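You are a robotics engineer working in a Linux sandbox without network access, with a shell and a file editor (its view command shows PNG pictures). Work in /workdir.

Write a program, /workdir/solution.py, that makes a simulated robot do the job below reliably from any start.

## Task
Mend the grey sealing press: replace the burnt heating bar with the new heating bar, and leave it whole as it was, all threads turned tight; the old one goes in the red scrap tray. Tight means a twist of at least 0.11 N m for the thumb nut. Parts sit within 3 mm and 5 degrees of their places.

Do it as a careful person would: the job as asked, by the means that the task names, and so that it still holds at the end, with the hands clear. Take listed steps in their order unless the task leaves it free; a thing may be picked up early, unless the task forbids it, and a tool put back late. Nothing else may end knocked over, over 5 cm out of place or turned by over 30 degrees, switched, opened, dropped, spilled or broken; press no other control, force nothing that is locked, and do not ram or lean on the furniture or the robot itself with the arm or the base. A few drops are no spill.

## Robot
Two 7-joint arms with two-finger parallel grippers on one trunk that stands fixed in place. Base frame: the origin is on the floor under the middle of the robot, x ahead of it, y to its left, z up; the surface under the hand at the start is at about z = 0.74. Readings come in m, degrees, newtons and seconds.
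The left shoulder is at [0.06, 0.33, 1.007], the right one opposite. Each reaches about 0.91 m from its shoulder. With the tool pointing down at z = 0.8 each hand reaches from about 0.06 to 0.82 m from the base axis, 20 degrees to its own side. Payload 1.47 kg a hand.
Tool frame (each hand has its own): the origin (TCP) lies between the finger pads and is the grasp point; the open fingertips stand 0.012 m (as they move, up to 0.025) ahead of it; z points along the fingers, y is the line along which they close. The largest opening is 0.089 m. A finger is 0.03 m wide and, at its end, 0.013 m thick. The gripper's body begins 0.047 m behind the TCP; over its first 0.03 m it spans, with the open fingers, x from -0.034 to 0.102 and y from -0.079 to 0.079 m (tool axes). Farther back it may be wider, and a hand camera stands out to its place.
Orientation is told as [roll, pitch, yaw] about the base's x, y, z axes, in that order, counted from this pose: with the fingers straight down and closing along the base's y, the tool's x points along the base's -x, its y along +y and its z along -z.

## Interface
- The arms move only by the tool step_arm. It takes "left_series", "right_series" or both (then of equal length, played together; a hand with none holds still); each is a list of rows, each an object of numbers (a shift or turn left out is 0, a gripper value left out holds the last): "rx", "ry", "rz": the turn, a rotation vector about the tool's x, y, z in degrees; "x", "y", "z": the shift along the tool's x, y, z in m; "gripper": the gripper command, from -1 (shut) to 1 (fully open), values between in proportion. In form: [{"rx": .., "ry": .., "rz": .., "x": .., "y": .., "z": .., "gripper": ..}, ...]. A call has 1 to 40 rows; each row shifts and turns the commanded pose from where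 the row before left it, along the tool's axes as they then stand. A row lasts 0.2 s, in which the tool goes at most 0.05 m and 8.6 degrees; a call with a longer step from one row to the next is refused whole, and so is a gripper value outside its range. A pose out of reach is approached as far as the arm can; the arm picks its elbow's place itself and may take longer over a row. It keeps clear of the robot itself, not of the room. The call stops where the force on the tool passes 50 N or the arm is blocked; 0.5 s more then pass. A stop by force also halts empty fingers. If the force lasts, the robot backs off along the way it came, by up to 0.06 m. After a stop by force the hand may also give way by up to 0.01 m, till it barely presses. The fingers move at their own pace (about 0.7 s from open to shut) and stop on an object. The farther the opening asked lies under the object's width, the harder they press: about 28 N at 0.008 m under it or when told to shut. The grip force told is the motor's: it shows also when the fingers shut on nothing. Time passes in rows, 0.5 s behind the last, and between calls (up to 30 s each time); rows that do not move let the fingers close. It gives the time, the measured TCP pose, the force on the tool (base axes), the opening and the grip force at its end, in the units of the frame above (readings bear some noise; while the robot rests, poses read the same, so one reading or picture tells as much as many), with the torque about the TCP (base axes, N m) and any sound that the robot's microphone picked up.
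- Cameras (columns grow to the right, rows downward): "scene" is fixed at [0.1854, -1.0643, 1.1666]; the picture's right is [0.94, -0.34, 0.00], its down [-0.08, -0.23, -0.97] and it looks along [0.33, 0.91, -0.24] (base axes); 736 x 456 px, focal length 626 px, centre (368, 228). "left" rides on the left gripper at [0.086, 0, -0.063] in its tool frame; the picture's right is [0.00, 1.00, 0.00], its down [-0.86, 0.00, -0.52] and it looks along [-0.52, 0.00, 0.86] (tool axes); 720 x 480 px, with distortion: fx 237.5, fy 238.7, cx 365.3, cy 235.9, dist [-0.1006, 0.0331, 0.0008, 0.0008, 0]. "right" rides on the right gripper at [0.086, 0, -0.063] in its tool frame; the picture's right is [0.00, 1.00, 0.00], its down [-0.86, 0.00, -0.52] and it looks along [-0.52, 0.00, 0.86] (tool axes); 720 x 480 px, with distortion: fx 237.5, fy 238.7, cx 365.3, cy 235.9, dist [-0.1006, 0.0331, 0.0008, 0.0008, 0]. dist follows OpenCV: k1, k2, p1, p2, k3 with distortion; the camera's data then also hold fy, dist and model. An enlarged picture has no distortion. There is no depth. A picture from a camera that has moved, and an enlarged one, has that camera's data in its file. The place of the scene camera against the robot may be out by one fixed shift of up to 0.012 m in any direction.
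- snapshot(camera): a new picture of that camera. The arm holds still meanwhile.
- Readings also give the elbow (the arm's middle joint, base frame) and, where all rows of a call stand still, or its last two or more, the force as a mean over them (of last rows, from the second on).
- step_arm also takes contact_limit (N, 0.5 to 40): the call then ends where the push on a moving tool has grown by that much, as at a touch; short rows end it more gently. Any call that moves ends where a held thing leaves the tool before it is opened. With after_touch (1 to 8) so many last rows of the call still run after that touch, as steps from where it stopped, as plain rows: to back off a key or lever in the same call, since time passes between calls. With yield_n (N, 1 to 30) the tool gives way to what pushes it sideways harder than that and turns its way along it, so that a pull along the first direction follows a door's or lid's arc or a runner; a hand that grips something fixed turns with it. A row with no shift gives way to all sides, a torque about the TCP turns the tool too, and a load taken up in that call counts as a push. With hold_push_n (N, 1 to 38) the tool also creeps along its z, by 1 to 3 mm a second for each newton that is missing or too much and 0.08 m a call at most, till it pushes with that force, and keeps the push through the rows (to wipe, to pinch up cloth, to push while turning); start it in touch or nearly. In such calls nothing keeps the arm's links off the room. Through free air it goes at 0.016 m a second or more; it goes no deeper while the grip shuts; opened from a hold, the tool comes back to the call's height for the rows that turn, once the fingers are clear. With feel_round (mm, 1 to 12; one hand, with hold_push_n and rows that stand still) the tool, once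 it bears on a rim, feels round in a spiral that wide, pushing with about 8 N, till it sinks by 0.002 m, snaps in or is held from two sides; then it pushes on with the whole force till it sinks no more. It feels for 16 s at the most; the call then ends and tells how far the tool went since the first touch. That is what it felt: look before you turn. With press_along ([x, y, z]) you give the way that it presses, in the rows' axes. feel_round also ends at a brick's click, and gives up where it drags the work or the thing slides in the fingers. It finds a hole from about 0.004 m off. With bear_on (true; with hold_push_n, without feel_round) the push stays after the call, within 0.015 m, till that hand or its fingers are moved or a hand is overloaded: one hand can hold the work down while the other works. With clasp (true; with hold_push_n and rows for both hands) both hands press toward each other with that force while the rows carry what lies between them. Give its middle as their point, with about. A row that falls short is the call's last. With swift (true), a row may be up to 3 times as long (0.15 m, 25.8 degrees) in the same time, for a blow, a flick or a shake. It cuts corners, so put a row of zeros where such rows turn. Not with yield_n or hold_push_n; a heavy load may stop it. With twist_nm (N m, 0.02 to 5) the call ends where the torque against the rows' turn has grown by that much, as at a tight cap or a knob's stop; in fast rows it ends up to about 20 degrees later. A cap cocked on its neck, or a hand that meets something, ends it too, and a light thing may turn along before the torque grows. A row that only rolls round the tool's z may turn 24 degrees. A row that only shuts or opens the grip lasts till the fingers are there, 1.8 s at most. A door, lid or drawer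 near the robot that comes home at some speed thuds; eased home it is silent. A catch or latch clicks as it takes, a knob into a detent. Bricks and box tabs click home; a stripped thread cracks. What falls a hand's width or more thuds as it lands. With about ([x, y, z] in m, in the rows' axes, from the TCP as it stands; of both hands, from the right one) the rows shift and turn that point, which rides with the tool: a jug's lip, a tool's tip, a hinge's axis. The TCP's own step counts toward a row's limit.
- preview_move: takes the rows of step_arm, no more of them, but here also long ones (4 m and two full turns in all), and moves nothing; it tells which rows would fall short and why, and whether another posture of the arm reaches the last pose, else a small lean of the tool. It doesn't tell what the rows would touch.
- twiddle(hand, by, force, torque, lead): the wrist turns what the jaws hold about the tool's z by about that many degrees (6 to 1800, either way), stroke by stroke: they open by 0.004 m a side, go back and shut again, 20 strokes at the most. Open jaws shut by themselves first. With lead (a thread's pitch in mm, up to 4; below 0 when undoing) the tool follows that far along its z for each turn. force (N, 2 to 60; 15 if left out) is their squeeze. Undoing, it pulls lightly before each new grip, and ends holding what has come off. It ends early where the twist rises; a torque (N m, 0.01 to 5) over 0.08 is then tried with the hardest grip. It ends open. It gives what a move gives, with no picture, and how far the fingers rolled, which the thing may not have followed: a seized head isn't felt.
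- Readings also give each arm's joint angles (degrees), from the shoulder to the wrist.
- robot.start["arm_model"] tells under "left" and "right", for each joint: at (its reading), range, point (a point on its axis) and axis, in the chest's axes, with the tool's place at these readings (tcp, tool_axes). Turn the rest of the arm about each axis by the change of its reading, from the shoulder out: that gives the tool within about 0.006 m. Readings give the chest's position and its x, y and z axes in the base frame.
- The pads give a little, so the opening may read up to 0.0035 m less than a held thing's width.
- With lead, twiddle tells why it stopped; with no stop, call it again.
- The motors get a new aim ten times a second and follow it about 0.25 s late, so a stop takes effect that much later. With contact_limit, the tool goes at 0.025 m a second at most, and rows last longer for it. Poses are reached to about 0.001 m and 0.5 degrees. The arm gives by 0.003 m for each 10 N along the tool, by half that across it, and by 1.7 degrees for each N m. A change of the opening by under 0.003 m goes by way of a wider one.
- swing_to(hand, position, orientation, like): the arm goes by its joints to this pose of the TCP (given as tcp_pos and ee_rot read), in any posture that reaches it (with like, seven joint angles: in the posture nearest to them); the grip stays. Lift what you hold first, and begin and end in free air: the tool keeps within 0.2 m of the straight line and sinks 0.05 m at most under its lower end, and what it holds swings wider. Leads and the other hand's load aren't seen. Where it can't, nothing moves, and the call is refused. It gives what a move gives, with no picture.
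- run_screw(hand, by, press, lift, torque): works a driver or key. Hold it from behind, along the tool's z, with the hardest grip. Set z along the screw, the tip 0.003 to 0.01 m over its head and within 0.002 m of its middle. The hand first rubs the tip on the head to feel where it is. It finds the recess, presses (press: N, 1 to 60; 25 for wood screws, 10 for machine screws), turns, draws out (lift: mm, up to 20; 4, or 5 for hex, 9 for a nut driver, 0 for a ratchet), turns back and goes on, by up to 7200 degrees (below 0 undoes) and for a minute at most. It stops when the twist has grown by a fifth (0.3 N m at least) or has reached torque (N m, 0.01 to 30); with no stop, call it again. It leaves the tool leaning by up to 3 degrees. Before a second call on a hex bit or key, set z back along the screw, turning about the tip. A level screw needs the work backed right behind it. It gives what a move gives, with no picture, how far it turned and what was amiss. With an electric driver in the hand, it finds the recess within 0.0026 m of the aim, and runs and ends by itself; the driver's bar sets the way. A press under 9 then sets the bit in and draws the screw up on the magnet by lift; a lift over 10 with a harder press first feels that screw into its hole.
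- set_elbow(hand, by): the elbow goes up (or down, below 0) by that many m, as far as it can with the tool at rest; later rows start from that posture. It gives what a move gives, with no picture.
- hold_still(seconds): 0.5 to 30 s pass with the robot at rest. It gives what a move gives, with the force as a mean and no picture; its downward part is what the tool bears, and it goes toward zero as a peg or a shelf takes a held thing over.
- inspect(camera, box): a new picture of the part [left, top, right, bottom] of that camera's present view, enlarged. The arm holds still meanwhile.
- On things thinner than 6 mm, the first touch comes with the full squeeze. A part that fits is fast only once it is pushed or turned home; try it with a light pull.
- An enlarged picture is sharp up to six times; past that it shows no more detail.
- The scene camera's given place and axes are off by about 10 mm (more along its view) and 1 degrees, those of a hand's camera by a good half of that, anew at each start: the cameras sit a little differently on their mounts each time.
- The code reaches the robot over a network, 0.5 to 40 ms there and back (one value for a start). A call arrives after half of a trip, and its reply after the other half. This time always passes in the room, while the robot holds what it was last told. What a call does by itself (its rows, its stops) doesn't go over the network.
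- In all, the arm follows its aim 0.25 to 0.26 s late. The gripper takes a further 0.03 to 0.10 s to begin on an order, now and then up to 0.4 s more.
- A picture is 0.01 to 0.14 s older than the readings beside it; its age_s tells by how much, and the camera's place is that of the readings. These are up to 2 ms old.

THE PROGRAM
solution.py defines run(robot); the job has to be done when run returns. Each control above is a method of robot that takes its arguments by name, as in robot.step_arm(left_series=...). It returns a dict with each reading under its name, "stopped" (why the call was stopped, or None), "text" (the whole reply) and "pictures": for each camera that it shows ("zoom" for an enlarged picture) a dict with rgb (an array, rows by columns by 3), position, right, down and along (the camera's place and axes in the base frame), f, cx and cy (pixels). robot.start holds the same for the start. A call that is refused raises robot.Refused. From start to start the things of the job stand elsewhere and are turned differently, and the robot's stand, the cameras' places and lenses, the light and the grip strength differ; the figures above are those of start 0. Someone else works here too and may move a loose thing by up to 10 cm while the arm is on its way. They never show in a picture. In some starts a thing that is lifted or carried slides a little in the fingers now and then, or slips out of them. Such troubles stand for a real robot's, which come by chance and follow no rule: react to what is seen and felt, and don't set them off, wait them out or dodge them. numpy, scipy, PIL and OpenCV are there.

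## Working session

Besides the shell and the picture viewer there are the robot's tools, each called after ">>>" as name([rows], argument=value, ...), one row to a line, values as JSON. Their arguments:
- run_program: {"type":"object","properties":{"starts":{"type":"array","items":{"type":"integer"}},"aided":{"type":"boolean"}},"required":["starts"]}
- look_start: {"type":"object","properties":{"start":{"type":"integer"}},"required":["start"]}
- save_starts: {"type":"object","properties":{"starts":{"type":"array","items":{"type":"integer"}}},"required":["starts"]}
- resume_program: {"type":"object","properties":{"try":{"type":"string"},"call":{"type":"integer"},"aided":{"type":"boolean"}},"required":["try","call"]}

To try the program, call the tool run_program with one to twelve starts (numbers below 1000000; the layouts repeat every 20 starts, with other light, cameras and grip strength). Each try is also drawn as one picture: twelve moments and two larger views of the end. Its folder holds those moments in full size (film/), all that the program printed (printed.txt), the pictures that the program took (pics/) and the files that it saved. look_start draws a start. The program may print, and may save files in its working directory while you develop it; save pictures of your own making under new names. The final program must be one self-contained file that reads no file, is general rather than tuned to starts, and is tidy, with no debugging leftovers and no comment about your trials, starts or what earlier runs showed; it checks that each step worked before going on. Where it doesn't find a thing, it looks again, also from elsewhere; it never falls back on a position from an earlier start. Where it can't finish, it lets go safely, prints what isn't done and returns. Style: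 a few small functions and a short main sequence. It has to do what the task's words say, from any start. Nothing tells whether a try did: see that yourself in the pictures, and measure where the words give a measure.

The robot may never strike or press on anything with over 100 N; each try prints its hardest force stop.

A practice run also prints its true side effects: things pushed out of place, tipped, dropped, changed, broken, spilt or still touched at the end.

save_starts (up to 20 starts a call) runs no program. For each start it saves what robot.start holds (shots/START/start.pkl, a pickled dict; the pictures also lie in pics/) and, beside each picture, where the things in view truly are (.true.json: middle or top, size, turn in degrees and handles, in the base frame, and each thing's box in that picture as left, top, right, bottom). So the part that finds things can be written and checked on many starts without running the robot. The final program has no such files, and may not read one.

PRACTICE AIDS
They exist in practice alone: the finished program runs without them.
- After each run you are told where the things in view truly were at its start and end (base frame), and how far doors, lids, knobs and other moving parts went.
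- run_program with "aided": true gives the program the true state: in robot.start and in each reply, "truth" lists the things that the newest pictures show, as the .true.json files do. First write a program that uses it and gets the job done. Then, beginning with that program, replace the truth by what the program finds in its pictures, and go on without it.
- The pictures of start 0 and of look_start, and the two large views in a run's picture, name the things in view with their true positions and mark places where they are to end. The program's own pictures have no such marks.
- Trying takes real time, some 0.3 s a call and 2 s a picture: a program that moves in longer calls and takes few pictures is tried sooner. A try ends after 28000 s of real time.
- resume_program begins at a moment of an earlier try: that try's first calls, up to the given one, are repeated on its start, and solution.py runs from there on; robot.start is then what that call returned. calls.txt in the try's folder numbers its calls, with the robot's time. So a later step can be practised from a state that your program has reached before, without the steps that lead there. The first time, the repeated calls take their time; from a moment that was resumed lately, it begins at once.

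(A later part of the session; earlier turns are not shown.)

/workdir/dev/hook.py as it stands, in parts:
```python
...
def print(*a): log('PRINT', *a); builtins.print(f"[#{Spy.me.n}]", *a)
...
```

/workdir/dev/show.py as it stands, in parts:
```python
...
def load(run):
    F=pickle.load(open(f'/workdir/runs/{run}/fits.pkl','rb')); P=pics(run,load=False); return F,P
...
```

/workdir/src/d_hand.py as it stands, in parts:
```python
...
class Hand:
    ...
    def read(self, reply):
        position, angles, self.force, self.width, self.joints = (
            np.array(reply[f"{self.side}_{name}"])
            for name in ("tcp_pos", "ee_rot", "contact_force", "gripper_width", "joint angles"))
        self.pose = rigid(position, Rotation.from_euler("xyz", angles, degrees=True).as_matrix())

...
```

>>> run_program(starts=[1012,1013,1014,1015,1016,1017,1018,1019,1020,1021,1022,1023], aided=false)

```text
start 1012: the program ran to its end; ended at 1126 s after 787 calls; force stops 0; side effects: none; picture: runs/045_start1012/film.png
truly, at the start (base frame, m): grey press body middle [0.586, 0.071, 0.789], turned -107.0 degrees; new heating bar middle [0.399, -0.007, 0.756], turned -92.0 degrees; cloth cover middle [0.584, 0.051, 0.798], turned -107.0 degrees; press arm middle [0.588, 0.065, 0.827], turned -107.0 degrees; thumb nut middle [0.617, 0.162, 0.803], turned -107.0 degrees; thumb nut middle [0.551, -0.06, 0.803], turned -107.0 degrees; scrap tray top [0.58, -0.212, 0.744], turned 172.0 degrees; yellow sample cone middle [0.437, 0.315, 0.806], turned -90.0 degrees; blue sample cone middle [0.513, 0.315, 0.806], turned -90.0 degrees; red sample cone middle [0.589, 0.315, 0.806], turned -90.0 degrees; cone carrier middle [0.551, 0.315, 0.782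], turned -90.0 degrees; green sample cone middle [0.665, 0.315, 0.806], turned -90.0 degrees; card rest middle [0.399, -0.007, 0.746], turned -92.0 degrees; toothpick pot middle [0.426, 0.47, 0.769], turned -90.0 degrees; red scrap tray middle [0.58, -0.212, 0.751], turned 172.0 degrees
truly, at the end (base frame, m): grey press body middle [0.585, 0.071, 0.789], turned -107.0 degrees; new heating bar middle [0.583, 0.05, 0.796], turned -107.0 degrees; cloth cover middle [0.583, 0.05, 0.798], turned -107.0 degrees; press arm middle [0.587, 0.065, 0.827], turned -107.0 degrees; thumb nut middle [0.616, 0.162, 0.803], turned -119.0 degrees; thumb nut middle [0.549, -0.061, 0.803], turned -73.0 degrees; burnt heating bar middle [0.58, -0.211, 0.748], turned -8.0 degrees; scrap tray top [0.58, -0.212, 0.744], turned 172.0 degrees; yellow sample cone middle [0.437, 0.315, 0.806], turned -90.0 degrees; toothpick pot middle [0.426, 0.47, 0.769], turned -90.0 degrees; blue sample cone middle [0.513, 0.315, 0.806], turned -90.0 degrees; green t-shirt middle [0.406, -0.585, 0.762]; red sample cone middle [0.589, 0.315, 0.806], turned -90.0 degrees; cone carrier middle [0.551, 0.315, 0.782], turned -90.0 degrees; stand plinth middle [0.587, 0.53, 0.752], turned -90.0 degrees; green sample cone middle [0.665, 0.315, 0.806], turned -90.0 degrees
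The press is mended, and the burnt bar is in the tray.

start 1013: the program ran to its end; ended at 1214 s after 804 calls; force stops 0; side effects: none; picture: runs/045_start1013/film.png
truly, at the start (base frame, m): grey press body middle [0.618, -0.053, 0.789], turned -97.0 degrees; new heating bar middle [0.523, 0.215, 0.756], turned -125.0 degrees; cloth cover middle [0.619, -0.074, 0.798], turned -97.0 degrees; press arm middle [0.621, -0.059, 0.827], turned -97.0 degrees; thumb nut middle [0.634, 0.041, 0.803], turned -97.0 degrees; thumb nut middle [0.605, -0.189, 0.803], turned -97.0 degrees; scrap tray top [0.437, -0.089, 0.744], turned -89.0 degrees; yellow sample cone middle [0.437, 0.365, 0.806], turned -90.0 degrees; red scrap tray middle [0.437, -0.089, 0.751], turned -89.0 degrees; blue sample cone middle [0.513, 0.365, 0.806], turned -90.0 degrees; card rest middle [0.523, 0.215, 0.746], turned -125.0 degrees; red sample cone middle [0.589, 0.365, 0.806], turned -90.0 degrees; green t-shirt middle [0.406, -0.535, 0.762]; cone carrier middle [0.551, 0.365, 0.782], turned -90.0 degrees; green sample cone middle [0.665, 0.365, 0.806], turned -90.0 degrees; red checked tea towel middle [0.643, -0.517, 0.759]
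truly, at the end (base frame, m): grey press body middle [0.618, -0.054, 0.789], turned -97.0 degrees; new heating bar middle [0.62, -0.075, 0.796], turned -97.0 degrees; cloth cover middle [0.62, -0.074, 0.798], turned -97.0 degrees; press arm middle [0.621, -0.059, 0.827], turned -97.0 degrees; thumb nut middle [0.634, 0.041, 0.803], turned -37.0 degrees; thumb nut middle [0.605, -0.189, 0.803], turned -81.0 degrees; burnt heating bar middle [0.437, -0.09, 0.748], turned -89.0 degrees; scrap tray top [0.437, -0.089, 0.744], turned -89.0 degrees; yellow sample cone middle [0.437, 0.365, 0.806], turned -90.0 degrees; blue sample cone middle [0.513, 0.365, 0.806], turned -90.0 degrees; toothpick pot middle [0.426, 0.52, 0.769], turned -90.0 degrees; green t-shirt middle [0.406, -0.535, 0.762]; red sample cone middle [0.589, 0.365, 0.806], turned -90.0 degrees; cone carrier middle [0.551, 0.365, 0.782], turned -90.0 degrees; green sample cone middle [0.665, 0.365, 0.806], turned -90.0 degrees; stand plinth middle [0.587, 0.58, 0.752], turned -90.0 degrees
The press is mended, and the burnt bar is in the tray.

start 1014: the program ran to its end; ended at 1141 s after 777 calls; force stops 0; side effects: none; picture: runs/045_start1014/film.png
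truly, at the start (base frame, m): grey press body middle [0.576, -0.116, 0.789], turned -85.0 degrees; new heating bar middle [0.524, 0.164, 0.756], turned -113.0 degrees; cloth cover middle [0.582, -0.136, 0.798], turned -85.0 degrees; press arm middle [0.581, -0.121, 0.827], turned -85.0 degrees; thumb nut middle [0.571, -0.02, 0.803], turned -85.0 degrees; thumb nut middle [0.593, -0.251, 0.803], turned -85.0 degrees; scrap tray top [0.415, -0.141, 0.744], turned -90.0 degrees; yellow sample cone middle [0.437, 0.315, 0.806], turned -90.0 degrees; blue sample cone middle [0.513, 0.315, 0.806], turned -90.0 degrees; card rest middle [0.524, 0.164, 0.746], turned -113.0 degrees; red scrap tray middle [0.415, -0.141, 0.751], turned -90.0 degrees; green t-shirt middle [0.406, -0.585, 0.762]; red sample cone middle [0.589, 0.315, 0.806], turned -90.0 degrees; cone carrier middle [0.551, 0.315, 0.782], turned -90.0 degrees; green sample cone middle [0.665, 0.315, 0.806], turned -90.0 degrees
truly, at the end (base frame, m): grey press body middle [0.576, -0.116, 0.789], turned -85.0 degrees; new heating bar middle [0.582, -0.135, 0.796], turned -85.0 degrees; cloth cover middle [0.581, -0.136, 0.798], turned -85.0 degrees; press arm middle [0.58, -0.121, 0.827], turned -85.0 degrees; thumb nut middle [0.57, -0.02, 0.803], turned -59.0 degrees; thumb nut middle [0.592, -0.251, 0.803], turned 65.0 degrees; burnt heating bar middle [0.414, -0.142, 0.748], turned -90.0 degrees; scrap tray top [0.415, -0.141, 0.744], turned -90.0 degrees; yellow sample cone middle [0.437, 0.315, 0.806], turned -90.0 degrees; toothpick pot middle [0.426, 0.47, 0.769], turned -90.0 degrees; blue sample cone middle [0.513, 0.315, 0.806], turned -90.0 degrees; green t-shirt middle [0.406, -0.585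, 0.762]; red sample cone middle [0.589, 0.315, 0.806], turned -90.0 degrees; cone carrier middle [0.551, 0.315, 0.782], turned -90.0 degrees; stand plinth middle [0.587, 0.53, 0.752], turned -90.0 degrees; green sample cone middle [0.665, 0.315, 0.806], turned -90.0 degrees
The press is mended, and the burnt bar is in the tray.

start 1015: the program ran to its end; ended at 1226 s after 839 calls; force stops 0; side effects: none; picture: runs/045_start1015/film.png
truly, at the start (base frame, m): grey press body middle [0.535, 0.07, 0.789], turned -98.0 degrees; new heating bar middle [0.358, 0.16, 0.756], turned -80.0 degrees; cloth cover middle [0.536, 0.05, 0.798], turned -98.0 degrees; press arm middle [0.538, 0.065, 0.827], turned -98.0 degrees; thumb nut middle [0.553, 0.165, 0.803], turned -98.0 degrees; thumb nut middle [0.52, -0.065, 0.803], turned -98.0 degrees; scrap tray top [0.385, -0.085, 0.744], turned -87.0 degrees; yellow sample cone middle [0.387, 0.365, 0.806], turned -90.0 degrees; blue sample cone middle [0.463, 0.365, 0.806], turned -90.0 degrees; red scrap tray middle [0.385, -0.085, 0.751], turned -87.0 degrees; red sample cone middle [0.539, 0.365, 0.806], turned -90.0 degrees; card rest middle [0.358, 0.16, 0.746], turned -80.0 degrees; cone carrier middle [0.501, 0.365, 0.782], turned -90.0 degrees; green sample cone middle [0.615, 0.365, 0.806], turned -90.0 degrees; leaflet middle [0.759, -0.06, 0.873], turned -88.0 degrees; toothpick pot middle [0.376, 0.52, 0.769], turned -90.0 degrees
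truly, at the end (base frame, m): grey press body middle [0.535, 0.07, 0.789], turned -98.0 degrees; new heating bar middle [0.536, 0.049, 0.796], turned -98.0 degrees; cloth cover middle [0.536, 0.05, 0.798], turned -98.0 degrees; press arm middle [0.538, 0.064, 0.827], turned -98.0 degrees; thumb nut middle [0.552, 0.164, 0.803], turned -71.0 degrees; thumb nut middle [0.52, -0.065, 0.803], turned -83.0 degrees; burnt heating bar middle [0.386, -0.085, 0.748], turned -87.0 degrees; scrap tray top [0.385, -0.085, 0.744], turned -87.0 degrees; yellow sample cone middle [0.387, 0.365, 0.806], turned -90.0 degrees; blue sample cone middle [0.463, 0.365, 0.806], turned -90.0 degrees; toothpick pot middle [0.376, 0.52, 0.769], turned -90.0 degrees; red sample cone middle [0.539, 0.365, 0.806], turned -90.0 degrees; green t-shirt middle [0.356, -0.535, 0.762]; cone carrier middle [0.501, 0.365, 0.782], turned -90.0 degrees; green sample cone middle [0.615, 0.365, 0.806], turned -90.0 degrees; stand plinth middle [0.537, 0.58, 0.752], turned -90.0 degrees
Setback: the cloth cover slipped out of the right hand.
Setback: the thumb nut slipped out of the right hand.
The press is mended, and the burnt bar is in the tray.

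start 1016: the program ran to its end; ended at 1097 s after 782 calls; force stops 0; side effects: none; picture: runs/045_start1016/film.png
truly, at the start (base frame, m): grey press body middle [0.551, -0.082, 0.789], turned -73.0 degrees; new heating bar middle [0.371, 0.13, 0.756], turned -101.0 degrees; cloth cover middle [0.561, -0.1, 0.798], turned -73.0 degrees; press arm middle [0.557, -0.085, 0.827], turned -73.0 degrees; thumb nut middle [0.526, 0.011, 0.803], turned -73.0 degrees; thumb nut middle [0.596, -0.21, 0.803], turned -73.0 degrees; scrap tray top [0.381, -0.155, 0.744], turned -90.0 degrees; yellow sample cone middle [0.387, 0.315, 0.806], turned -90.0 degrees; blue sample cone middle [0.463, 0.315, 0.806], turned -90.0 degrees; card rest middle [0.371, 0.13, 0.746], turned -101.0 degrees; red scrap tray middle [0.381, -0.155, 0.751], turned -90.0 degrees; red sample cone middle [0.539, 0.315, 0.806], turned -90.0 degrees; cone carrier middle [0.501, 0.315, 0.782], turned -90.0 degrees; green sample cone middle [0.615, 0.315, 0.806], turned -90.0 degrees
truly, at the end (base frame, m): grey press body middle [0.55, -0.081, 0.789], turned -73.0 degrees; new heating bar middle [0.559, -0.099, 0.796], turned -73.0 degrees; cloth cover middle [0.56, -0.098, 0.798], turned -73.0 degrees; press arm middle [0.555, -0.085, 0.827], turned -73.0 degrees; thumb nut middle [0.526, 0.012, 0.803], turned -9.0 degrees; thumb nut middle [0.594, -0.21, 0.803], turned -89.0 degrees; burnt heating bar middle [0.381, -0.154, 0.748], turned -90.0 degrees; scrap tray top [0.381, -0.155, 0.744], turned -90.0 degrees; yellow sample cone middle [0.387, 0.315, 0.806], turned -90.0 degrees; blue sample cone middle [0.463, 0.315, 0.806], turned -90.0 degrees; toothpick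 pot middle [0.376, 0.47, 0.769], turned -90.0 degrees; red sample cone middle [0.539, 0.315, 0.806], turned -90.0 degrees; green t-shirt middle [0.356, -0.585, 0.762]; cone carrier middle [0.501, 0.315, 0.782], turned -90.0 degrees; stand plinth middle [0.537, 0.53, 0.752], turned -90.0 degrees; green sample cone middle [0.615, 0.315, 0.806], turned -90.0 degrees
The press is mended, and the burnt bar is in the tray.

start 1017: the program ran to its end; ended at 1342 s after 949 calls; force stops 0; side effects: none; picture: runs/045_start1017/film.png
truly, at the start (base frame, m): grey press body middle [0.62, -0.036, 0.789], turned -87.0 degrees; new heating bar middle [0.393, 0.1, 0.756], turned -84.0 degrees; cloth cover middle [0.625, -0.056, 0.798], turned -87.0 degrees; press arm middle [0.624, -0.041, 0.827], turned -87.0 degrees; thumb nut middle [0.619, 0.06, 0.803], turned -87.0 degrees; thumb nut middle [0.631, -0.172, 0.803], turned -87.0 degrees; scrap tray top [0.496, -0.097, 0.744], turned 91.0 degrees; card rest middle [0.393, 0.1, 0.746], turned -84.0 degrees; red scrap tray middle [0.496, -0.097, 0.751], turned 91.0 degrees; blue sample cone middle [0.463, 0.365, 0.806], turned -90.0 degrees; yellow sample cone middle [0.387, 0.365, 0.806], turned -90.0 degrees; red sample cone middle [0.539, 0.365, 0.806], turned -90.0 degrees; cone carrier middle [0.501, 0.365, 0.782], turned -90.0 degrees; green sample cone middle [0.615, 0.365, 0.806], turned -90.0 degrees; leaflet middle [0.799, -0.033, 0.873], turned -89.0 degrees; green t-shirt middle [0.356, -0.535, 0.762]
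truly, at the end (base frame, m): grey press body middle [0.619, -0.036, 0.789], turned -87.0 degrees; new heating bar middle [0.624, -0.056, 0.796], turned -87.0 degrees; cloth cover middle [0.625, -0.056, 0.798], turned -88.0 degrees; press arm middle [0.624, -0.04, 0.827], turned -87.0 degrees; thumb nut middle [0.619, 0.06, 0.803], turned -162.0 degrees; thumb nut middle [0.629, -0.172, 0.803], turned -152.0 degrees; burnt heating bar middle [0.497, -0.098, 0.748], turned -90.0 degrees; scrap tray top [0.496, -0.097, 0.744], turned 91.0 degrees; yellow sample cone middle [0.385, 0.368, 0.805], turned -90.0 degrees; blue sample cone middle [0.463, 0.366, 0.806], turned -90.0 degrees; toothpick pot middle [0.376, 0.52, 0.769], turned -90.0 degrees; red sample cone middle [0.539, 0.366, 0.806], turned -90.0 degrees; green t-shirt middle [0.356, -0.535, 0.762]; cone carrier middle [0.501, 0.366, 0.782], turned -90.0 degrees; green sample cone middle [0.615, 0.365, 0.806], turned -90.0 degrees; stand plinth middle [0.537, 0.58, 0.752], turned -90.0 degrees
Setback: the thumb nut slipped out of the right hand.
Setback: the thumb nut slipped out of the left hand.
Setback: the press arm slipped out of the right hand.
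The press is mended, and the burnt bar is in the tray.

start 1018: the program ran to its end; ended at 1268 s after 893 calls; force stops 0; side effects: none; picture: runs/045_start1018/film.png
truly, at the start (base frame, m): grey press body middle [0.572, -0.008, 0.789], turned -109.0 degrees; new heating bar middle [0.392, 0.204, 0.756], turned -67.0 degrees; cloth cover middle [0.569, -0.028, 0.798], turned -109.0 degrees; press arm middle [0.574, -0.014, 0.827], turned -109.0 degrees; thumb nut middle [0.606, 0.082, 0.803], turned -109.0 degrees; thumb nut middle [0.532, -0.138, 0.803], turned -109.0 degrees; scrap tray top [0.38, -0.093, 0.744], turned -89.0 degrees; yellow sample cone middle [0.387, 0.365, 0.806], turned -90.0 degrees; card rest middle [0.392, 0.204, 0.746], turned -67.0 degrees; red scrap tray middle [0.38, -0.093, 0.751], turned -89.0 degrees; blue sample cone middle [0.463, 0.365, 0.806], turned -90.0 degrees; red sample cone middle [0.539, 0.365, 0.806], turned -90.0 degrees; cone carrier middle [0.501, 0.365, 0.782], turned -90.0 degrees; green sample cone middle [0.615, 0.365, 0.806], turned -90.0 degrees
truly, at the end (base frame, m): grey press body middle [0.571, -0.008, 0.789], turned -109.0 degrees; new heating bar middle [0.569, -0.028, 0.796], turned -109.0 degrees; cloth cover middle [0.568, -0.029, 0.798], turned -109.0 degrees; press arm middle [0.573, -0.014, 0.827], turned -108.0 degrees; thumb nut middle [0.606, 0.082, 0.803], turned -91.0 degrees; thumb nut middle [0.532, -0.138, 0.803], turned -20.0 degrees; burnt heating bar middle [0.381, -0.093, 0.748], turned -89.0 degrees; scrap tray top [0.38, -0.093, 0.744], turned -89.0 degrees; yellow sample cone middle [0.387, 0.365, 0.806], turned -90.0 degrees; blue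 sample cone middle [0.463, 0.365, 0.806], turned -90.0 degrees; toothpick pot middle [0.376, 0.52, 0.769], turned -90.0 degrees; red sample cone middle [0.539, 0.365, 0.806], turned -90.0 degrees; green t-shirt middle [0.356, -0.535, 0.762]; cone carrier middle [0.501, 0.365, 0.782], turned -90.0 degrees; green sample cone middle [0.615, 0.365, 0.806], turned -90.0 degrees; stand plinth middle [0.537, 0.58, 0.752], turned -90.0 degrees
Setback: the thumb nut slipped out of the right hand.
Setback: something is in the way of the thumb nut.
The press is mended, and the burnt bar is in the tray.

start 1019: the program ran to its end; ended at 1077 s after 779 calls; force stops 0; side effects: none; picture: runs/045_start1019/film.png
truly, at the start (base frame, m): grey press body middle [0.591, 0.02, 0.789], turned -74.0 degrees; new heating bar middle [0.407, 0.139, 0.756], turned -62.0 degrees; cloth cover middle [0.601, 0.002, 0.798], turned -74.0 degrees; press arm middle [0.597, 0.016, 0.827], turned -74.0 degrees; thumb nut middle [0.568, 0.113, 0.803], turned -74.0 degrees; thumb nut middle [0.633, -0.11, 0.803], turned -74.0 degrees; scrap tray top [0.404, -0.126, 0.744], turned -103.0 degrees; blue sample cone middle [0.463, 0.365, 0.806], turned -90.0 degrees; yellow sample cone middle [0.387, 0.365, 0.806], turned -90.0 degrees; red sample cone middle [0.539, 0.365, 0.806], turned -90.0 degrees; card rest middle [0.407, 0.139, 0.746], turned -62.0 degrees; cone carrier middle [0.501, 0.365, 0.782], turned -90.0 degrees; red scrap tray middle [0.404, -0.126, 0.751], turned -103.0 degrees; green sample cone middle [0.615, 0.365, 0.806], turned -90.0 degrees
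truly, at the end (base frame, m): grey press body middle [0.591, 0.019, 0.789], turned -74.0 degrees; new heating bar middle [0.601, 0.001, 0.796], turned -74.0 degrees; cloth cover middle [0.601, 0.001, 0.798], turned -74.0 degrees; press arm middle [0.596, 0.016, 0.827], turned -74.0 degrees; thumb nut middle [0.569, 0.113, 0.803], turned -4.0 degrees; thumb nut middle [0.632, -0.111, 0.803], turned -75.0 degrees; burnt heating bar middle [0.405, -0.124, 0.748], turned -104.0 degrees; scrap tray top [0.404, -0.126, 0.744], turned -103.0 degrees; yellow sample cone middle [0.387, 0.365, 0.806], turned -90.0 degrees; blue sample cone middle [0.463, 0.365, 0.806], turned -90.0 degrees; toothpick pot middle [0.376, 0.52, 0.769], turned -90.0 degrees; red sample cone middle [0.539, 0.365, 0.806], turned -90.0 degrees; green t-shirt middle [0.356, -0.535, 0.762]; cone carrier middle [0.501, 0.365, 0.782], turned -90.0 degrees; green sample cone middle [0.615, 0.365, 0.806], turned -90.0 degrees; stand plinth middle [0.537, 0.58, 0.752], turned -90.0 degrees
The press is mended, and the burnt bar is in the tray.

start 1020: the program ran to its end; ended at 1160 s after 803 calls; force stops 0; side effects: none; picture: runs/045_start1020/film.png
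truly, at the start (base frame, m): grey press body middle [0.619, 0.068, 0.789], turned -82.0 degrees; new heating bar middle [0.484, 0.02, 0.756], turned -79.0 degrees; cloth cover middle [0.626, 0.049, 0.798], turned -82.0 degrees; press arm middle [0.624, 0.064, 0.827], turned -82.0 degrees; thumb nut middle [0.609, 0.164, 0.803], turned -82.0 degrees; thumb nut middle [0.643, -0.066, 0.803], turned -82.0 degrees; scrap tray top [0.567, -0.23, 0.744], turned 178.0 degrees; yellow sample cone middle [0.437, 0.315, 0.806], turned -90.0 degrees; blue sample cone middle [0.513, 0.315, 0.806], turned -90.0 degrees; red sample cone middle [0.589, 0.315, 0.806], turned -90.0 degrees; cone carrier middle [0.551, 0.315, 0.782], turned -90.0 degrees; card rest middle [0.484, 0.02, 0.746], turned -79.0 degrees; green sample cone middle [0.665, 0.315, 0.806], turned -90.0 degrees; red scrap tray middle [0.567, -0.23, 0.751], turned 178.0 degrees; toothpick pot middle [0.426, 0.47, 0.769], turned -90.0 degrees
truly, at the end (base frame, m): grey press body middle [0.618, 0.068, 0.789], turned -82.0 degrees; new heating bar middle [0.624, 0.048, 0.796], turned -82.0 degrees; cloth cover middle [0.624, 0.048, 0.798], turned -82.0 degrees; press arm middle [0.623, 0.064, 0.827], turned -82.0 degrees; thumb nut middle [0.608, 0.163, 0.803], turned -59.0 degrees; thumb nut middle [0.641, -0.066, 0.803], turned -53.0 degrees; burnt heating bar middle [0.568, -0.229, 0.748], turned -2.0 degrees; scrap tray top [0.567, -0.23, 0.744], turned 178.0 degrees; yellow sample cone middle [0.437, 0.315, 0.806], turned -90.0 degrees; toothpick pot middle [0.426, 0.47, 0.769], turned -90.0 degrees; blue sample cone middle [0.513, 0.315, 0.806], turned -90.0 degrees; green t-shirt middle [0.406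, -0.585, 0.762]; red sample cone middle [0.589, 0.315, 0.806], turned -90.0 degrees; cone carrier middle [0.551, 0.315, 0.782], turned -90.0 degrees; stand plinth middle [0.587, 0.53, 0.752], turned -90.0 degrees; green sample cone middle [0.665, 0.315, 0.806], turned -90.0 degrees
The press is mended, and the burnt bar is in the tray.

start 1021: the program ran to its end; ended at 1120 s after 789 calls; force stops 0; side effects: none; picture: runs/045_start1021/film.png
truly, at the start (base frame, m): grey press body middle [0.537, 0.102, 0.789], turned -77.0 degrees; new heating bar middle [0.385, 0.078, 0.756], turned -96.0 degrees; cloth cover middle [0.546, 0.083, 0.798], turned -77.0 degrees; press arm middle [0.542, 0.098, 0.827], turned -77.0 degrees; thumb nut middle [0.52, 0.196, 0.803], turned -77.0 degrees; thumb nut middle [0.572, -0.03, 0.803], turned -77.0 degrees; scrap tray top [0.496, -0.171, 0.744], turned 162.0 degrees; yellow sample cone middle [0.387, 0.365, 0.806], turned -90.0 degrees; blue sample cone middle [0.463, 0.365, 0.806], turned -90.0 degrees; red sample cone middle [0.539, 0.365, 0.806], turned -90.0 degrees; red scrap tray middle [0.496, -0.171, 0.751], turned 162.0 degrees; cone carrier middle [0.501, 0.365, 0.782], turned -90.0 degrees; green sample cone middle [0.615, 0.365, 0.806], turned -90.0 degrees; card rest middle [0.385, 0.078, 0.746], turned -96.0 degrees; toothpick pot middle [0.376, 0.52, 0.769], turned -90.0 degrees; leaflet middle [0.789, -0.05, 0.873], turned -93.0 degrees
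truly, at the end (base frame, m): grey press body middle [0.536, 0.103, 0.789], turned -77.0 degrees; new heating bar middle [0.544, 0.084, 0.796], turned -76.0 degrees; cloth cover middle [0.545, 0.084, 0.798], turned -77.0 degrees; press arm middle [0.543, 0.099, 0.827], turned -77.0 degrees; thumb nut middle [0.518, 0.197, 0.803], turned 84.0 degrees; thumb nut middle [0.571, -0.029, 0.803], turned -26.0 degrees; burnt heating bar middle [0.497, -0.169, 0.748], turned -18.0 degrees; scrap tray top [0.496, -0.171, 0.744], turned 162.0 degrees; yellow sample cone middle [0.387, 0.365, 0.806], turned -90.0 degrees; blue sample cone middle [0.463, 0.365, 0.806], turned -90.0 degrees; toothpick pot middle [0.376, 0.52, 0.769], turned -90.0 degrees; red sample cone middle [0.539, 0.365, 0.806], turned -90.0 degrees; green t-shirt middle [0.356, -0.535, 0.762]; cone carrier middle [0.501, 0.365, 0.782], turned -90.0 degrees; green sample cone middle [0.615, 0.365, 0.806], turned -90.0 degrees; stand plinth middle [0.537, 0.58, 0.752], turned -90.0 degrees
The press is mended, and the burnt bar is in the tray.

start 1022: the program ran to its end; ended at 1221 s after 835 calls; force stops 0; side effects: none; picture: runs/045_start1022/film.png
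truly, at the start (base frame, m): grey press body middle [0.614, -0.05, 0.789], turned -105.0 degrees; new heating bar middle [0.47, 0.267, 0.756], turned -112.0 degrees; cloth cover middle [0.613, -0.07, 0.798], turned -105.0 degrees; press arm middle [0.617, -0.056, 0.827], turned -105.0 degrees; thumb nut middle [0.643, 0.042, 0.803], turned -105.0 degrees; thumb nut middle [0.582, -0.182, 0.803], turned -105.0 degrees; scrap tray top [0.46, -0.033, 0.744], turned -87.0 degrees; red scrap tray middle [0.46, -0.033, 0.751], turned -87.0 degrees; yellow sample cone middle [0.437, 0.415, 0.806], turned -90.0 degrees; card rest middle [0.47, 0.267, 0.746], turned -112.0 degrees; green t-shirt middle [0.406, -0.485, 0.762]; blue sample cone middle [0.513, 0.415, 0.806], turned -90.0 degrees; red sample cone middle [0.589, 0.415, 0.806], turned -90.0 degrees; cone carrier middle [0.551, 0.415, 0.782], turned -90.0 degrees; red checked tea towel middle [0.643, -0.467, 0.759]
truly, at the end (base frame, m): grey press body middle [0.612, -0.05, 0.789], turned -105.0 degrees; new heating bar middle [0.611, -0.07, 0.796], turned -105.0 degrees; cloth cover middle [0.611, -0.07, 0.798], turned -105.0 degrees; press arm middle [0.615, -0.056, 0.827], turned -105.0 degrees; thumb nut middle [0.641, 0.042, 0.803], turned -77.0 degrees; thumb nut middle [0.581, -0.182, 0.803], turned -71.0 degrees; burnt heating bar middle [0.459, -0.034, 0.748], turned -87.0 degrees; scrap tray top [0.46, -0.033, 0.744], turned -87.0 degrees; yellow sample cone middle [0.437, 0.415, 0.806], turned -90.0 degrees; blue sample cone middle [0.513, 0.415, 0.806], turned -90.0 degrees; green t-shirt middle [0.406, -0.485, 0.762]; toothpick pot middle [0.426, 0.57, 0.769], turned -90.0 degrees; red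 sample cone middle [0.589, 0.415, 0.806], turned -90.0 degrees; cone carrier middle [0.551, 0.415, 0.782], turned -90.0 degrees; card rest middle [0.47, 0.267, 0.746], turned -112.0 degrees; green sample cone middle [0.665, 0.415, 0.806], turned -90.0 degrees
Setback: the fingers missed the thumb nut.
The press is mended, and the burnt bar is in the tray.

start 1023: the program ran to its end; ended at 1336 s after 1004 calls; force stops 0; side effects: none; picture: runs/045_start1023/film.png
truly, at the start (base frame, m): grey press body middle [0.615, -0.041, 0.789], turned -88.0 degrees; new heating bar middle [0.474, 0.069, 0.756], turned -62.0 degrees; cloth cover middle [0.619, -0.061, 0.798], turned -88.0 degrees; press arm middle [0.619, -0.046, 0.827], turned -88.0 degrees; thumb nut middle [0.616, 0.055, 0.803], turned -88.0 degrees; thumb nut middle [0.623, -0.177, 0.803], turned -88.0 degrees; scrap tray top [0.442, -0.162, 0.744], turned -59.0 degrees; yellow sample cone middle [0.387, 0.315, 0.806], turned -90.0 degrees; blue sample cone middle [0.463, 0.315, 0.806], turned -90.0 degrees; red scrap tray middle [0.442, -0.162, 0.751], turned -59.0 degrees; red sample cone middle [0.539, 0.315, 0.806], turned -90.0 degrees; card rest middle [0.474, 0.069, 0.746], turned -62.0 degrees; cone carrier middle [0.501, 0.315, 0.782], turned -90.0 degrees; green sample cone middle [0.615, 0.315, 0.806], turned -90.0 degrees
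truly, at the end (base frame, m): grey press body middle [0.614, -0.04, 0.789], turned -88.0 degrees; new heating bar middle [0.619, -0.061, 0.796], turned -88.0 degrees; cloth cover middle [0.619, -0.06, 0.798], turned -89.0 degrees; press arm middle [0.619, -0.045, 0.827], turned -89.0 degrees; thumb nut middle [0.616, 0.056, 0.803], turned 119.0 degrees; thumb nut middle [0.622, -0.176, 0.803], turned -88.0 degrees; burnt heating bar middle [0.442, -0.164, 0.748], turned -60.0 degrees; scrap tray top [0.442, -0.162, 0.744], turned -59.0 degrees; yellow sample cone middle [0.387, 0.315, 0.806], turned -90.0 degrees; blue sample cone middle [0.463, 0.315, 0.806], turned -90.0 degrees; toothpick pot middle [0.376, 0.47, 0.769], turned -90.0 degrees; red sample cone middle [0.539, 0.315, 0.806], turned -90.0 degrees; green t-shirt middle [0.356, -0.585, 0.762]; cone carrier middle [0.501, 0.315, 0.782], turned -90.0 degrees; stand plinth middle [0.537, 0.53, 0.752], turned -90.0 degrees; green sample cone middle [0.615, 0.315, 0.806], turned -90.0 degrees
Setback: the burnt heating bar slipped out of the right hand.
The press is mended, and the burnt bar is in the tray.
```

View /workdir/runs/045_start1017/film.png

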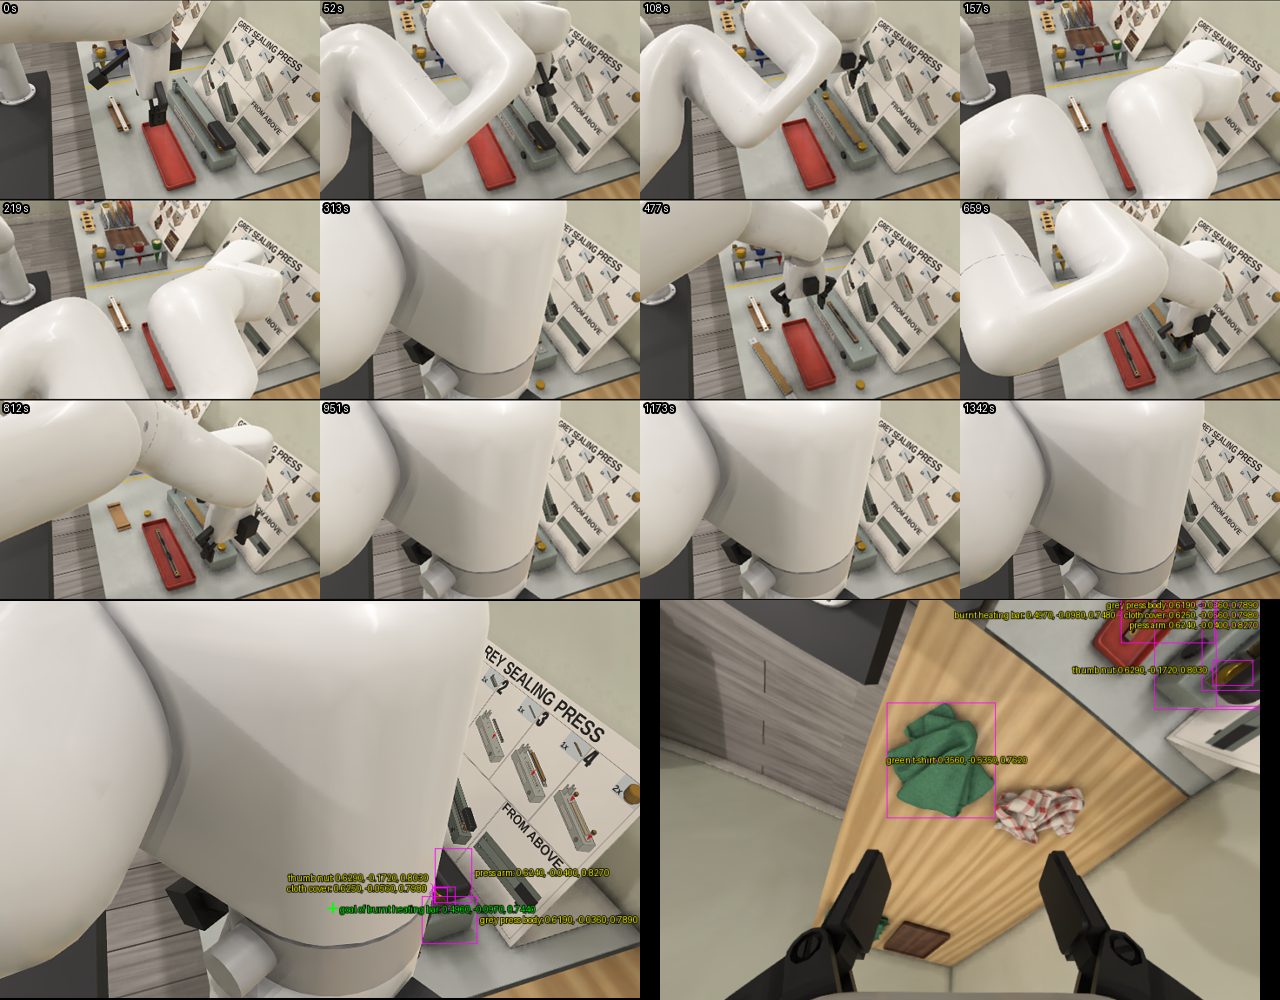

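View /workdir/runs/045_start1023/film.png

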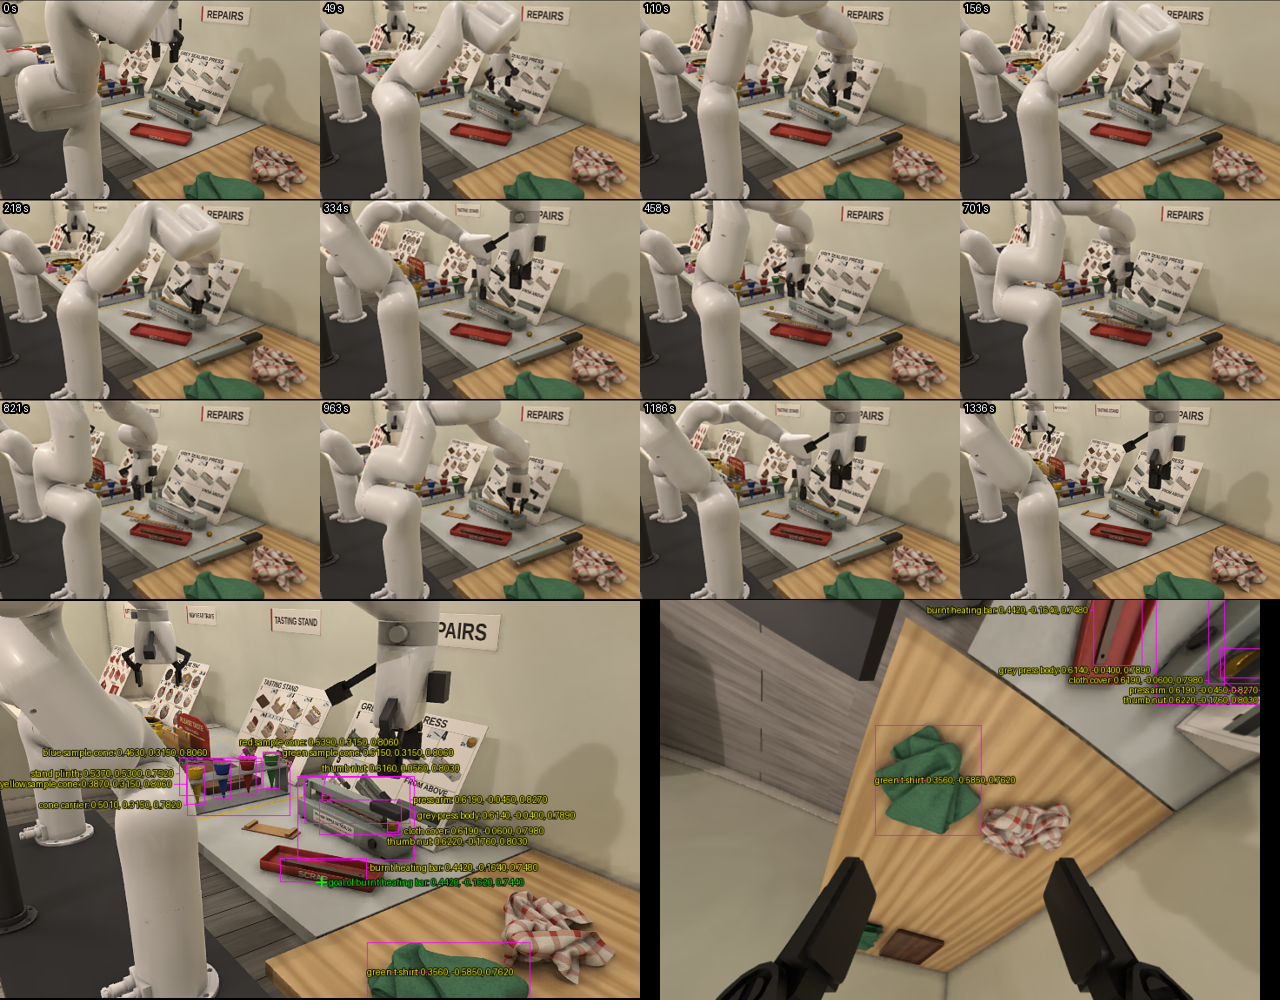

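```bash
cd /workdir; python - <<'E'
import numpy as np
# start: press, cover, arm, nut, nut ; end: press, bar, cover, arm, nut, nut  (x, y, yaw)
D={
1012:([(586,71,-107),(584,51,-107),(588,65,-107),(617,162),(551,-60)],[(585,71,-107),(583,50,-107),(583,50,-107),(587,65,-107),(616,162),(549,-61)]),
1013:([(618,-53,-97),(619,-74,-97),(621,-59,-97),(634,41),(605,-189)],[(618,-54,-97),(620,-75,-97),(620,-74,-97),(621,-59,-97),(634,41),(605,-189)]),
1014:([(576,-116,-85),(582,-136,-85),(581,-121,-85),(571,-20),(593,-251)],[(576,-116,-85),(582,-135,-85),(581,-136,-85),(580,-121,-85),(570,-20),(592,-251)]),
1015:([(535,70,-98),(536,50,-98),(538,65,-98),(553,165),(520,-65)],[(535,70,-98),(536,49,-98),(536,50,-98),(538,64,-98),(552,164),(520,-65)]),
1016:([(551,-82,-73),(561,-100,-73),(557,-85,-73),(526,11),(596,-210)],[(550,-81,-73),(559,-99,-73),(560,-98,-73),(555,-85,-73),(526,12),(594,-210)]),
1017:([(620,-36,-87),(625,-56,-87),(624,-41,-87),(619,60),(631,-172)],[(619,-36,-87),(624,-56,-87),(625,-56,-88),(624,-40,-87),(619,60),(629,-172)]),
1018:([(572,-8,-109),(569,-28,-109),(574,-14,-109),(606,82),(532,-138)],[(571,-8,-109),(569,-28,-109),(568,-29,-109),(573,-14,-108),(606,82),(532,-138)]),
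1019:([(591,20,-74),(601,2,-74),(597,16,-74),(568,113),(633,-110)],[(591,19,-74),(601,1,-74),(601,1,-74),(596,16,-74),(569,113),(632,-111)]),
1020:([(619,68,-82),(626,49,-82),(624,64,-82),(609,164),(643,-66)],[(618,68,-82),(624,48,-82),(624,48,-82),(623,64,-82),(608,163),(641,-66)]),
1021:([(537,102,-77),(546,83,-77),(542,98,-77),(520,196),(572,-30)],[(536,103,-77),(544,84,-76),(545,84,-77),(543,99,-77),(518,197),(571,-29)]),
1022:([(614,-50,-105),(613,-70,-105),(617,-56,-105),(643,42),(582,-182)],[(612,-50,-105),(611,-70,-105),(611,-70,-105),(615,-56,-105),(641,42),(581,-182)]),
1023:([(615,-41,-88),(619,-61,-88),(619,-46,-88),(616,55),(623,-177)],[(614,-40,-88),(619,-61,-88),(619,-60,-89),(619,-45,-89),(616,56),(622,-176)])}
for k,(s,e) in D.items():
    want=[s[1],s[1],s[2],s[3],s[4]]
    d=[np.hypot(*(np.subtract(g[:2],e[0][:2])-np.subtract(w[:2],s[0][:2]))) for w,g in zip(want,e[1:])]
    a=[abs((g[2]-e[0][2])-(w[2]-s[0][2])) for w,g in zip(want[:3],e[1:4])]
    print(k,np.round(d,1),a)
E
cmp solution.py runs/045_start1023/solution.py && echo same
```

```text
1012 [1.  1.  0.  0.  1.4] [0, 0, 0]
1013 [1.  1.4 1.  1.  1. ] [0, 0, 0]
1014 [1. 1. 1. 1. 1.] [0, 0, 0]
1015 [1.  0.  1.  1.4 0. ] [0, 0, 0]
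1016 [1.  1.  1.4 1.  1.4] [0, 0, 0]
1017 [0.  1.  1.4 1.  1. ] [0, 1, 0]
1018 [1. 1. 0. 1. 1.] [0, 0, 1]
1019 [0.  0.  1.4 1.4 1. ] [0, 0, 0]
1020 [1.4 1.4 0.  1.  1. ] [0, 0, 0]
1021 [1. 0. 2. 1. 0.] [1, 0, 0]
1022 [0. 0. 0. 0. 1.] [0, 0, 0]
1023 [1.4 1.  1.  1.  0. ] [0, 1, 1]
same
```

```bash
cd /workdir; python - <<'E'
import json,glob,os,numpy as np
fs=sorted(glob.glob('runs/045_start1017/pics/*.json'),key=lambda f:int(os.path.basename(f).split('_')[0]))
print(len(fs)); print(open(fs[0]).read()[:600])
for f in fs:
    j=json.load(open(f)); p=j.get('position')
    print(os.path.basename(f)[:-10],np.round(p,2),round(j['f']),end=' | ')
E
```

```text
177
{"position": [0.3567, 0.1344, 1.0876], "right": [0.0, 1.0, -0.0007], "down": [0.8553, 0.0003, 0.5181], "along": [0.5181, -0.0006, -0.8553], "f": 237.5, "cx": 365.3, "cy": 235.9, "fy": 238.7, "dist": [-0.1006, 0.0331, 0.0008, 0.0008, 0], "model": "radial", "age_s": 0.055}
000 [0.36 0.13 1.09] 238 | 000_ [ 0.31 -0.59  1.38] 619 | 000_ [ 0.34 -0.18  1.09] 238 | 001 [0.36 0.13 1.09] 482 | 002 [0.36 0.13 1.09] 482 | 005 [0.43 0.2  1.14] 329 | 006 [0.43 0.2  1.14] 482 | 007 [0.43 0.2  1.14] 482 | 008 [ 0.34 -0.18  1.09] 482 | 009 [ 0.34 -0.18  1.09] 482 | 013 [ 0.43 -0.2   1.14] 329 | 014 [ 0.43 -0.2   1.14] 482 | 015 [ 0.43 -0.2   1.14] 482 | 018 [0.43 0.2  1.14] 329 | 019 [ 0.43 -0.2   1.14] 329 | 029 [ 0.57 -0.18  0.96] 419 | 032 [ 0.63 -0.18  0.96] 456 | 060 [ 0.7  -0.31  0.96] 630 | 063 [ 0.7  -0.36  0.96] 660 | 067 [0.44 0.02 0.96] 862 | 068 [0.44 0.02 0.96] 546 | 071 [0.5  0.02 0.96] 884 | 072 [0.5  0.02 0.96] 565 | 077 [0.57 0.09 0.96] 1299 | 078 [0.57 0.09 0.96] 1234 | 082 [0.63 0.09 0.96] 1320 | 083 [0.63 0.09 0.96] 1356 | 087 [ 0.57 -0.16  0.96] 1206 | 090 [ 0.63 -0.14  0.96] 1310 | 196 [ 0.55 -0.23  0.96] 1114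 | 199 [ 0.61 -0.22  0.96] 1254 | 204 [0.43 0.2  1.14] 329 | 205 [ 0.43 -0.2   1.14] 329 | 210 [ 0.53 -0.23  0.96] 1320 | 213 [ 0.59 -0.22  0.96] 1358 | 217 [0.56 0.04 0.96] 1286 | 220 [0.62 0.03 0.96] 1369 | 314 [0.42 0.06 0.96] 1314 | 317 [0.48 0.04 0.96] 1353 | 321 [0.56 0.06 0.96] 1337 | 322 [0.56 0.06 0.96] 890 | 325 [0.62 0.06 0.96] 1366 | 326 [0.62 0.06 0.96] 963 | 344 [ 0.3  -0.02  0.96] 1381 | 345 [ 0.3  -0.02  0.96] 1147 | 348 [ 0.35 -0.01  0.96] 1395 | 349 [ 0.35 -0.01  0.96] 1218 | 352 [0.43 0.02 0.96] 861 | 353 [0.43 0.02 0.96] 550 | 357 [0.49 0.02 0.96] 884 | 358 [0.49 0.02 0.96] 569 | 361 [0.56 0.05 0.96] 1343 | 362 [0.56 0.05 0.96] 1323 | 365 [0.62 0.06 0.96] 1371 | 366 [0.62 0.06 0.96] 1372 | 383 [0.43 0.02 0.96] 861 | 384 [0.43 0.02 0.96] 548 | 387 [0.5  0.02 0.96] 889 | 388 [0.5  0.02 0.96] 569 | 391 [0.43 0.01 0.96] 1380 | 392 [0.43 0.01 0.96] 1317 | 395 [0.49 0.01 0.96] 1397 | 396 [0.49 0.01 0.96] 1358 | 399 [0.32 0.21 0.96] 1378 | 400 [0.32 0.21 0.96] 1320 | 403 [0.38 0.21 0.96] 1395 | 404 [0.38 0.21 0.96] 1358 | 408 [0.56 0.05 0.96] 1343 | 409 [0.56 0.05 0.96] 1326 | 412 [0.62 0.06 0.96] 1371 | 413 [0.62 0.06 0.96] 1374 | 417 [0.32 0.21 0.96] 1379 | 418 [0.32 0.21 0.96] 1322 | 421 [0.38 0.21 0.96] 1394 | 422 [0.38 0.21 0.96] 1361 | 434 [0.62 0.03 0.9 ] 1283 | 435 [0.62 0.03 0.9 ] 752 | 447 [0.56 0.05 0.96] 1342 | 448 [0.56 0.05 0.96] 1326 | 451 [0.62 0.06 0.96] 1369 | 452 [0.62 0.06 0.96] 1376 | 455 [ 0.3  -0.02  0.96] 1381 | 456 [ 0.3  -0.02  0.96] 1148 | 459 [ 0.36 -0.01  0.96] 1395 | 460 [ 0.36 -0.01  0.96] 1219 | 463 [0.56 0.05 0.96] 1340 | 464 [0.56 0.05 0.96] 1325 | 467 [0.62 0.06 0.96] 1372 | 468 [0.62 0.06 0.96] 1372 | 471 [ 0.3  -0.02  0.96] 1381 | 472 [ 0.3  -0.02  0.96] 1162 | 475 [ 0.36 -0.01  0.96] 1395 | 476 [ 0.36 -0.01  0.96] 1219 |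 488 [0.62 0.03 0.9 ] 826 | 489 [0.62 0.03 0.9 ] 406 | 499 [0.56 0.06 0.96] 1337 | 500 [0.56 0.06 0.96] 883 | 503 [0.62 0.06 0.96] 1364 | 504 [0.62 0.06 0.96] 948 | 507 [ 0.53 -0.23  0.96] 1322 | 511 [ 0.59 -0.22  0.96] 1361 | 514 [0.56 0.06 0.96] 1336 | 515 [0.56 0.06 0.96] 883 | 518 [0.62 0.06 0.96] 1364 | 519 [0.62 0.06 0.96] 952 | 522 [ 0.53 -0.23  0.96] 1323 | 525 [ 0.59 -0.22  0.96] 1359 | 536 [ 0.62 -0.09  0.91] 990 | 545 [ 0.56 -0.16  0.96] 1150 | 548 [ 0.62 -0.14  0.96] 1265 | 638 [ 0.56 -0.15  0.96] 1150 | 641 [ 0.62 -0.14  0.96] 1283 | 645 [0.42 0.06 0.96] 1312 | 648 [0.48 0.05 0.96] 1353 | 651 [ 0.56 -0.17  0.96] 888 | 652 [ 0.56 -0.17  0.96] 1346 | 655 [ 0.62 -0.16  0.96] 985 | 656 [ 0.62 -0.16  0.96] 1377 | 659 [0.42 0.06 0.96] 1312 | 662 [0.48 0.05 0.96] 1353 | 678 [0.47 0.05 0.96] 933 | 681 [0.53 0.04 0.96] 1096 | 686 [0.43 0.2  1.14] 329 | 687 [ 0.43 -0.2   1.14] 329 | 691 [0.49 0.11 0.96] 1312 | 694 [0.55 0.1  0.96] 1354 | 697 [0.55 0.01 0.96] 1268 | 700 [ 0.61 -0.    0.96] 1369 | 703 [0.49 0.11 0.99] 1127 | 706 [0.55 0.1  0.99] 1181 | 709 [0.61 0.09 0.99] 1121 | 712 [0.49 0.11 0.96] 1312 | 715 [0.55 0.1  0.96] 1354 | 732 [0.43 0.12 0.99] 1114 | 735 [0.49 0.12 0.99] 1168 | 738 [0.55 0.11 0.99] 1134 | 742 [0.43 0.13 0.96] 1312 | 745 [0.49 0.12 0.96] 1353 | 765 [0.43 0.14 0.99] 1113 | 768 [0.48 0.12 0.99] 1181 | 771 [0.54 0.11 0.99] 1123 | 774 [0.42 0.15 0.96] 1312 | 777 [0.48 0.13 0.96] 1353 | 781 [ 0.56 -0.17  0.97] 912 | 782 [ 0.56 -0.17  0.97] 1346 | 785 [ 0.62 -0.16  0.96] 985 | 786 [ 0.62 -0.16  0.96] 1377 | 789 [0.42 0.15 0.96] 1312 | 792 [0.48 0.13 0.96] 1353 | 803 [ 0.6  -0.02  0.91] 1146 | 814 [0.56 0.04 0.96] 1259 | 817 [0.62 0.03 0.96] 1371 | 906 [0.56 0.04 0.96] 1240 | 909 [0.61 0.03 0.96] 1374 | 913 [ 0.7  -0.3   0.96] 625 | 916 [ 0.7  -0.36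  0.96] 662 | 919 [0.56 0.09 0.97] 1299 | 920 [0.56 0.09 0.97] 1263 | 923 [0.62 0.09 0.96] 1320 | 924 [0.62 0.09 0.96] 1376 | 929 [ 0.7  -0.31  0.96] 621 | 932 [ 0.7  -0.37  0.96] 657 | 948 [ 0.58 -0.37  0.96] 434 | 951 [ 0.61 -0.32  0.96] 470 | 956 [0.43 0.2  1.14] 329 | 957 [ 0.43 -0.2   1.14] 329 | 961 [ 0.6  -0.41  0.96] 623 | 964 [ 0.62 -0.36  0.96] 660 | 967 [0.56 0.09 0.96] 1298 | 968 [0.56 0.09 0.96] 1232 | 971 [0.62 0.09 0.96] 1320 | 972 [0.62 0.09 0.96] 1358 | 975 [ 0.6  -0.42  0.96] 623 | 978 [ 0.62 -0.36  0.96] 669 | 990 [ 0.63 -0.14  0.94] 222 | 1001 [ 0.57 -0.19  0.96] 421 | 1004 [ 0.63 -0.18  0.96] 454 | 
```

```bash
cd /workdir; python - <<'E'
import json,cv2,numpy as np
out=[]
for n in ('018','204','686','956'):
    j=json.load(open(f'runs/045_start1017/pics/{n}_zoom.json')); im=cv2.imread(f'runs/045_start1017/pics/{n}_zoom.png')
    R=np.array([j['right'],j['down'],j['along']]); xs=np.arange(0.33,0.51,0.0005); ys=np.arange(0.30,0.42,0.0005)
    P=np.array([[(x,y,0.84) for y in ys[::-1]] for x in xs[::-1]])-j['position']; L=P@R.T
    uv=(L[...,:2]/L[...,2:]*j['f']+[j['cx'],j['cy']]).astype(np.float32)
    w=cv2.remap(im,uv,None,cv2.INTER_LINEAR)
    for k in range(0,360,40): cv2.line(w,(0,k),(240,k),(255,255,255),1); cv2.line(w,(k,0),(k,360),(255,255,255),1)
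    cv2.putText(w,n,(5,20),0,0.7,(0,0,255),2); out.append(w)
cv2.imwrite('m.png',np.hstack(out))
E
```

```text
(no output)
```

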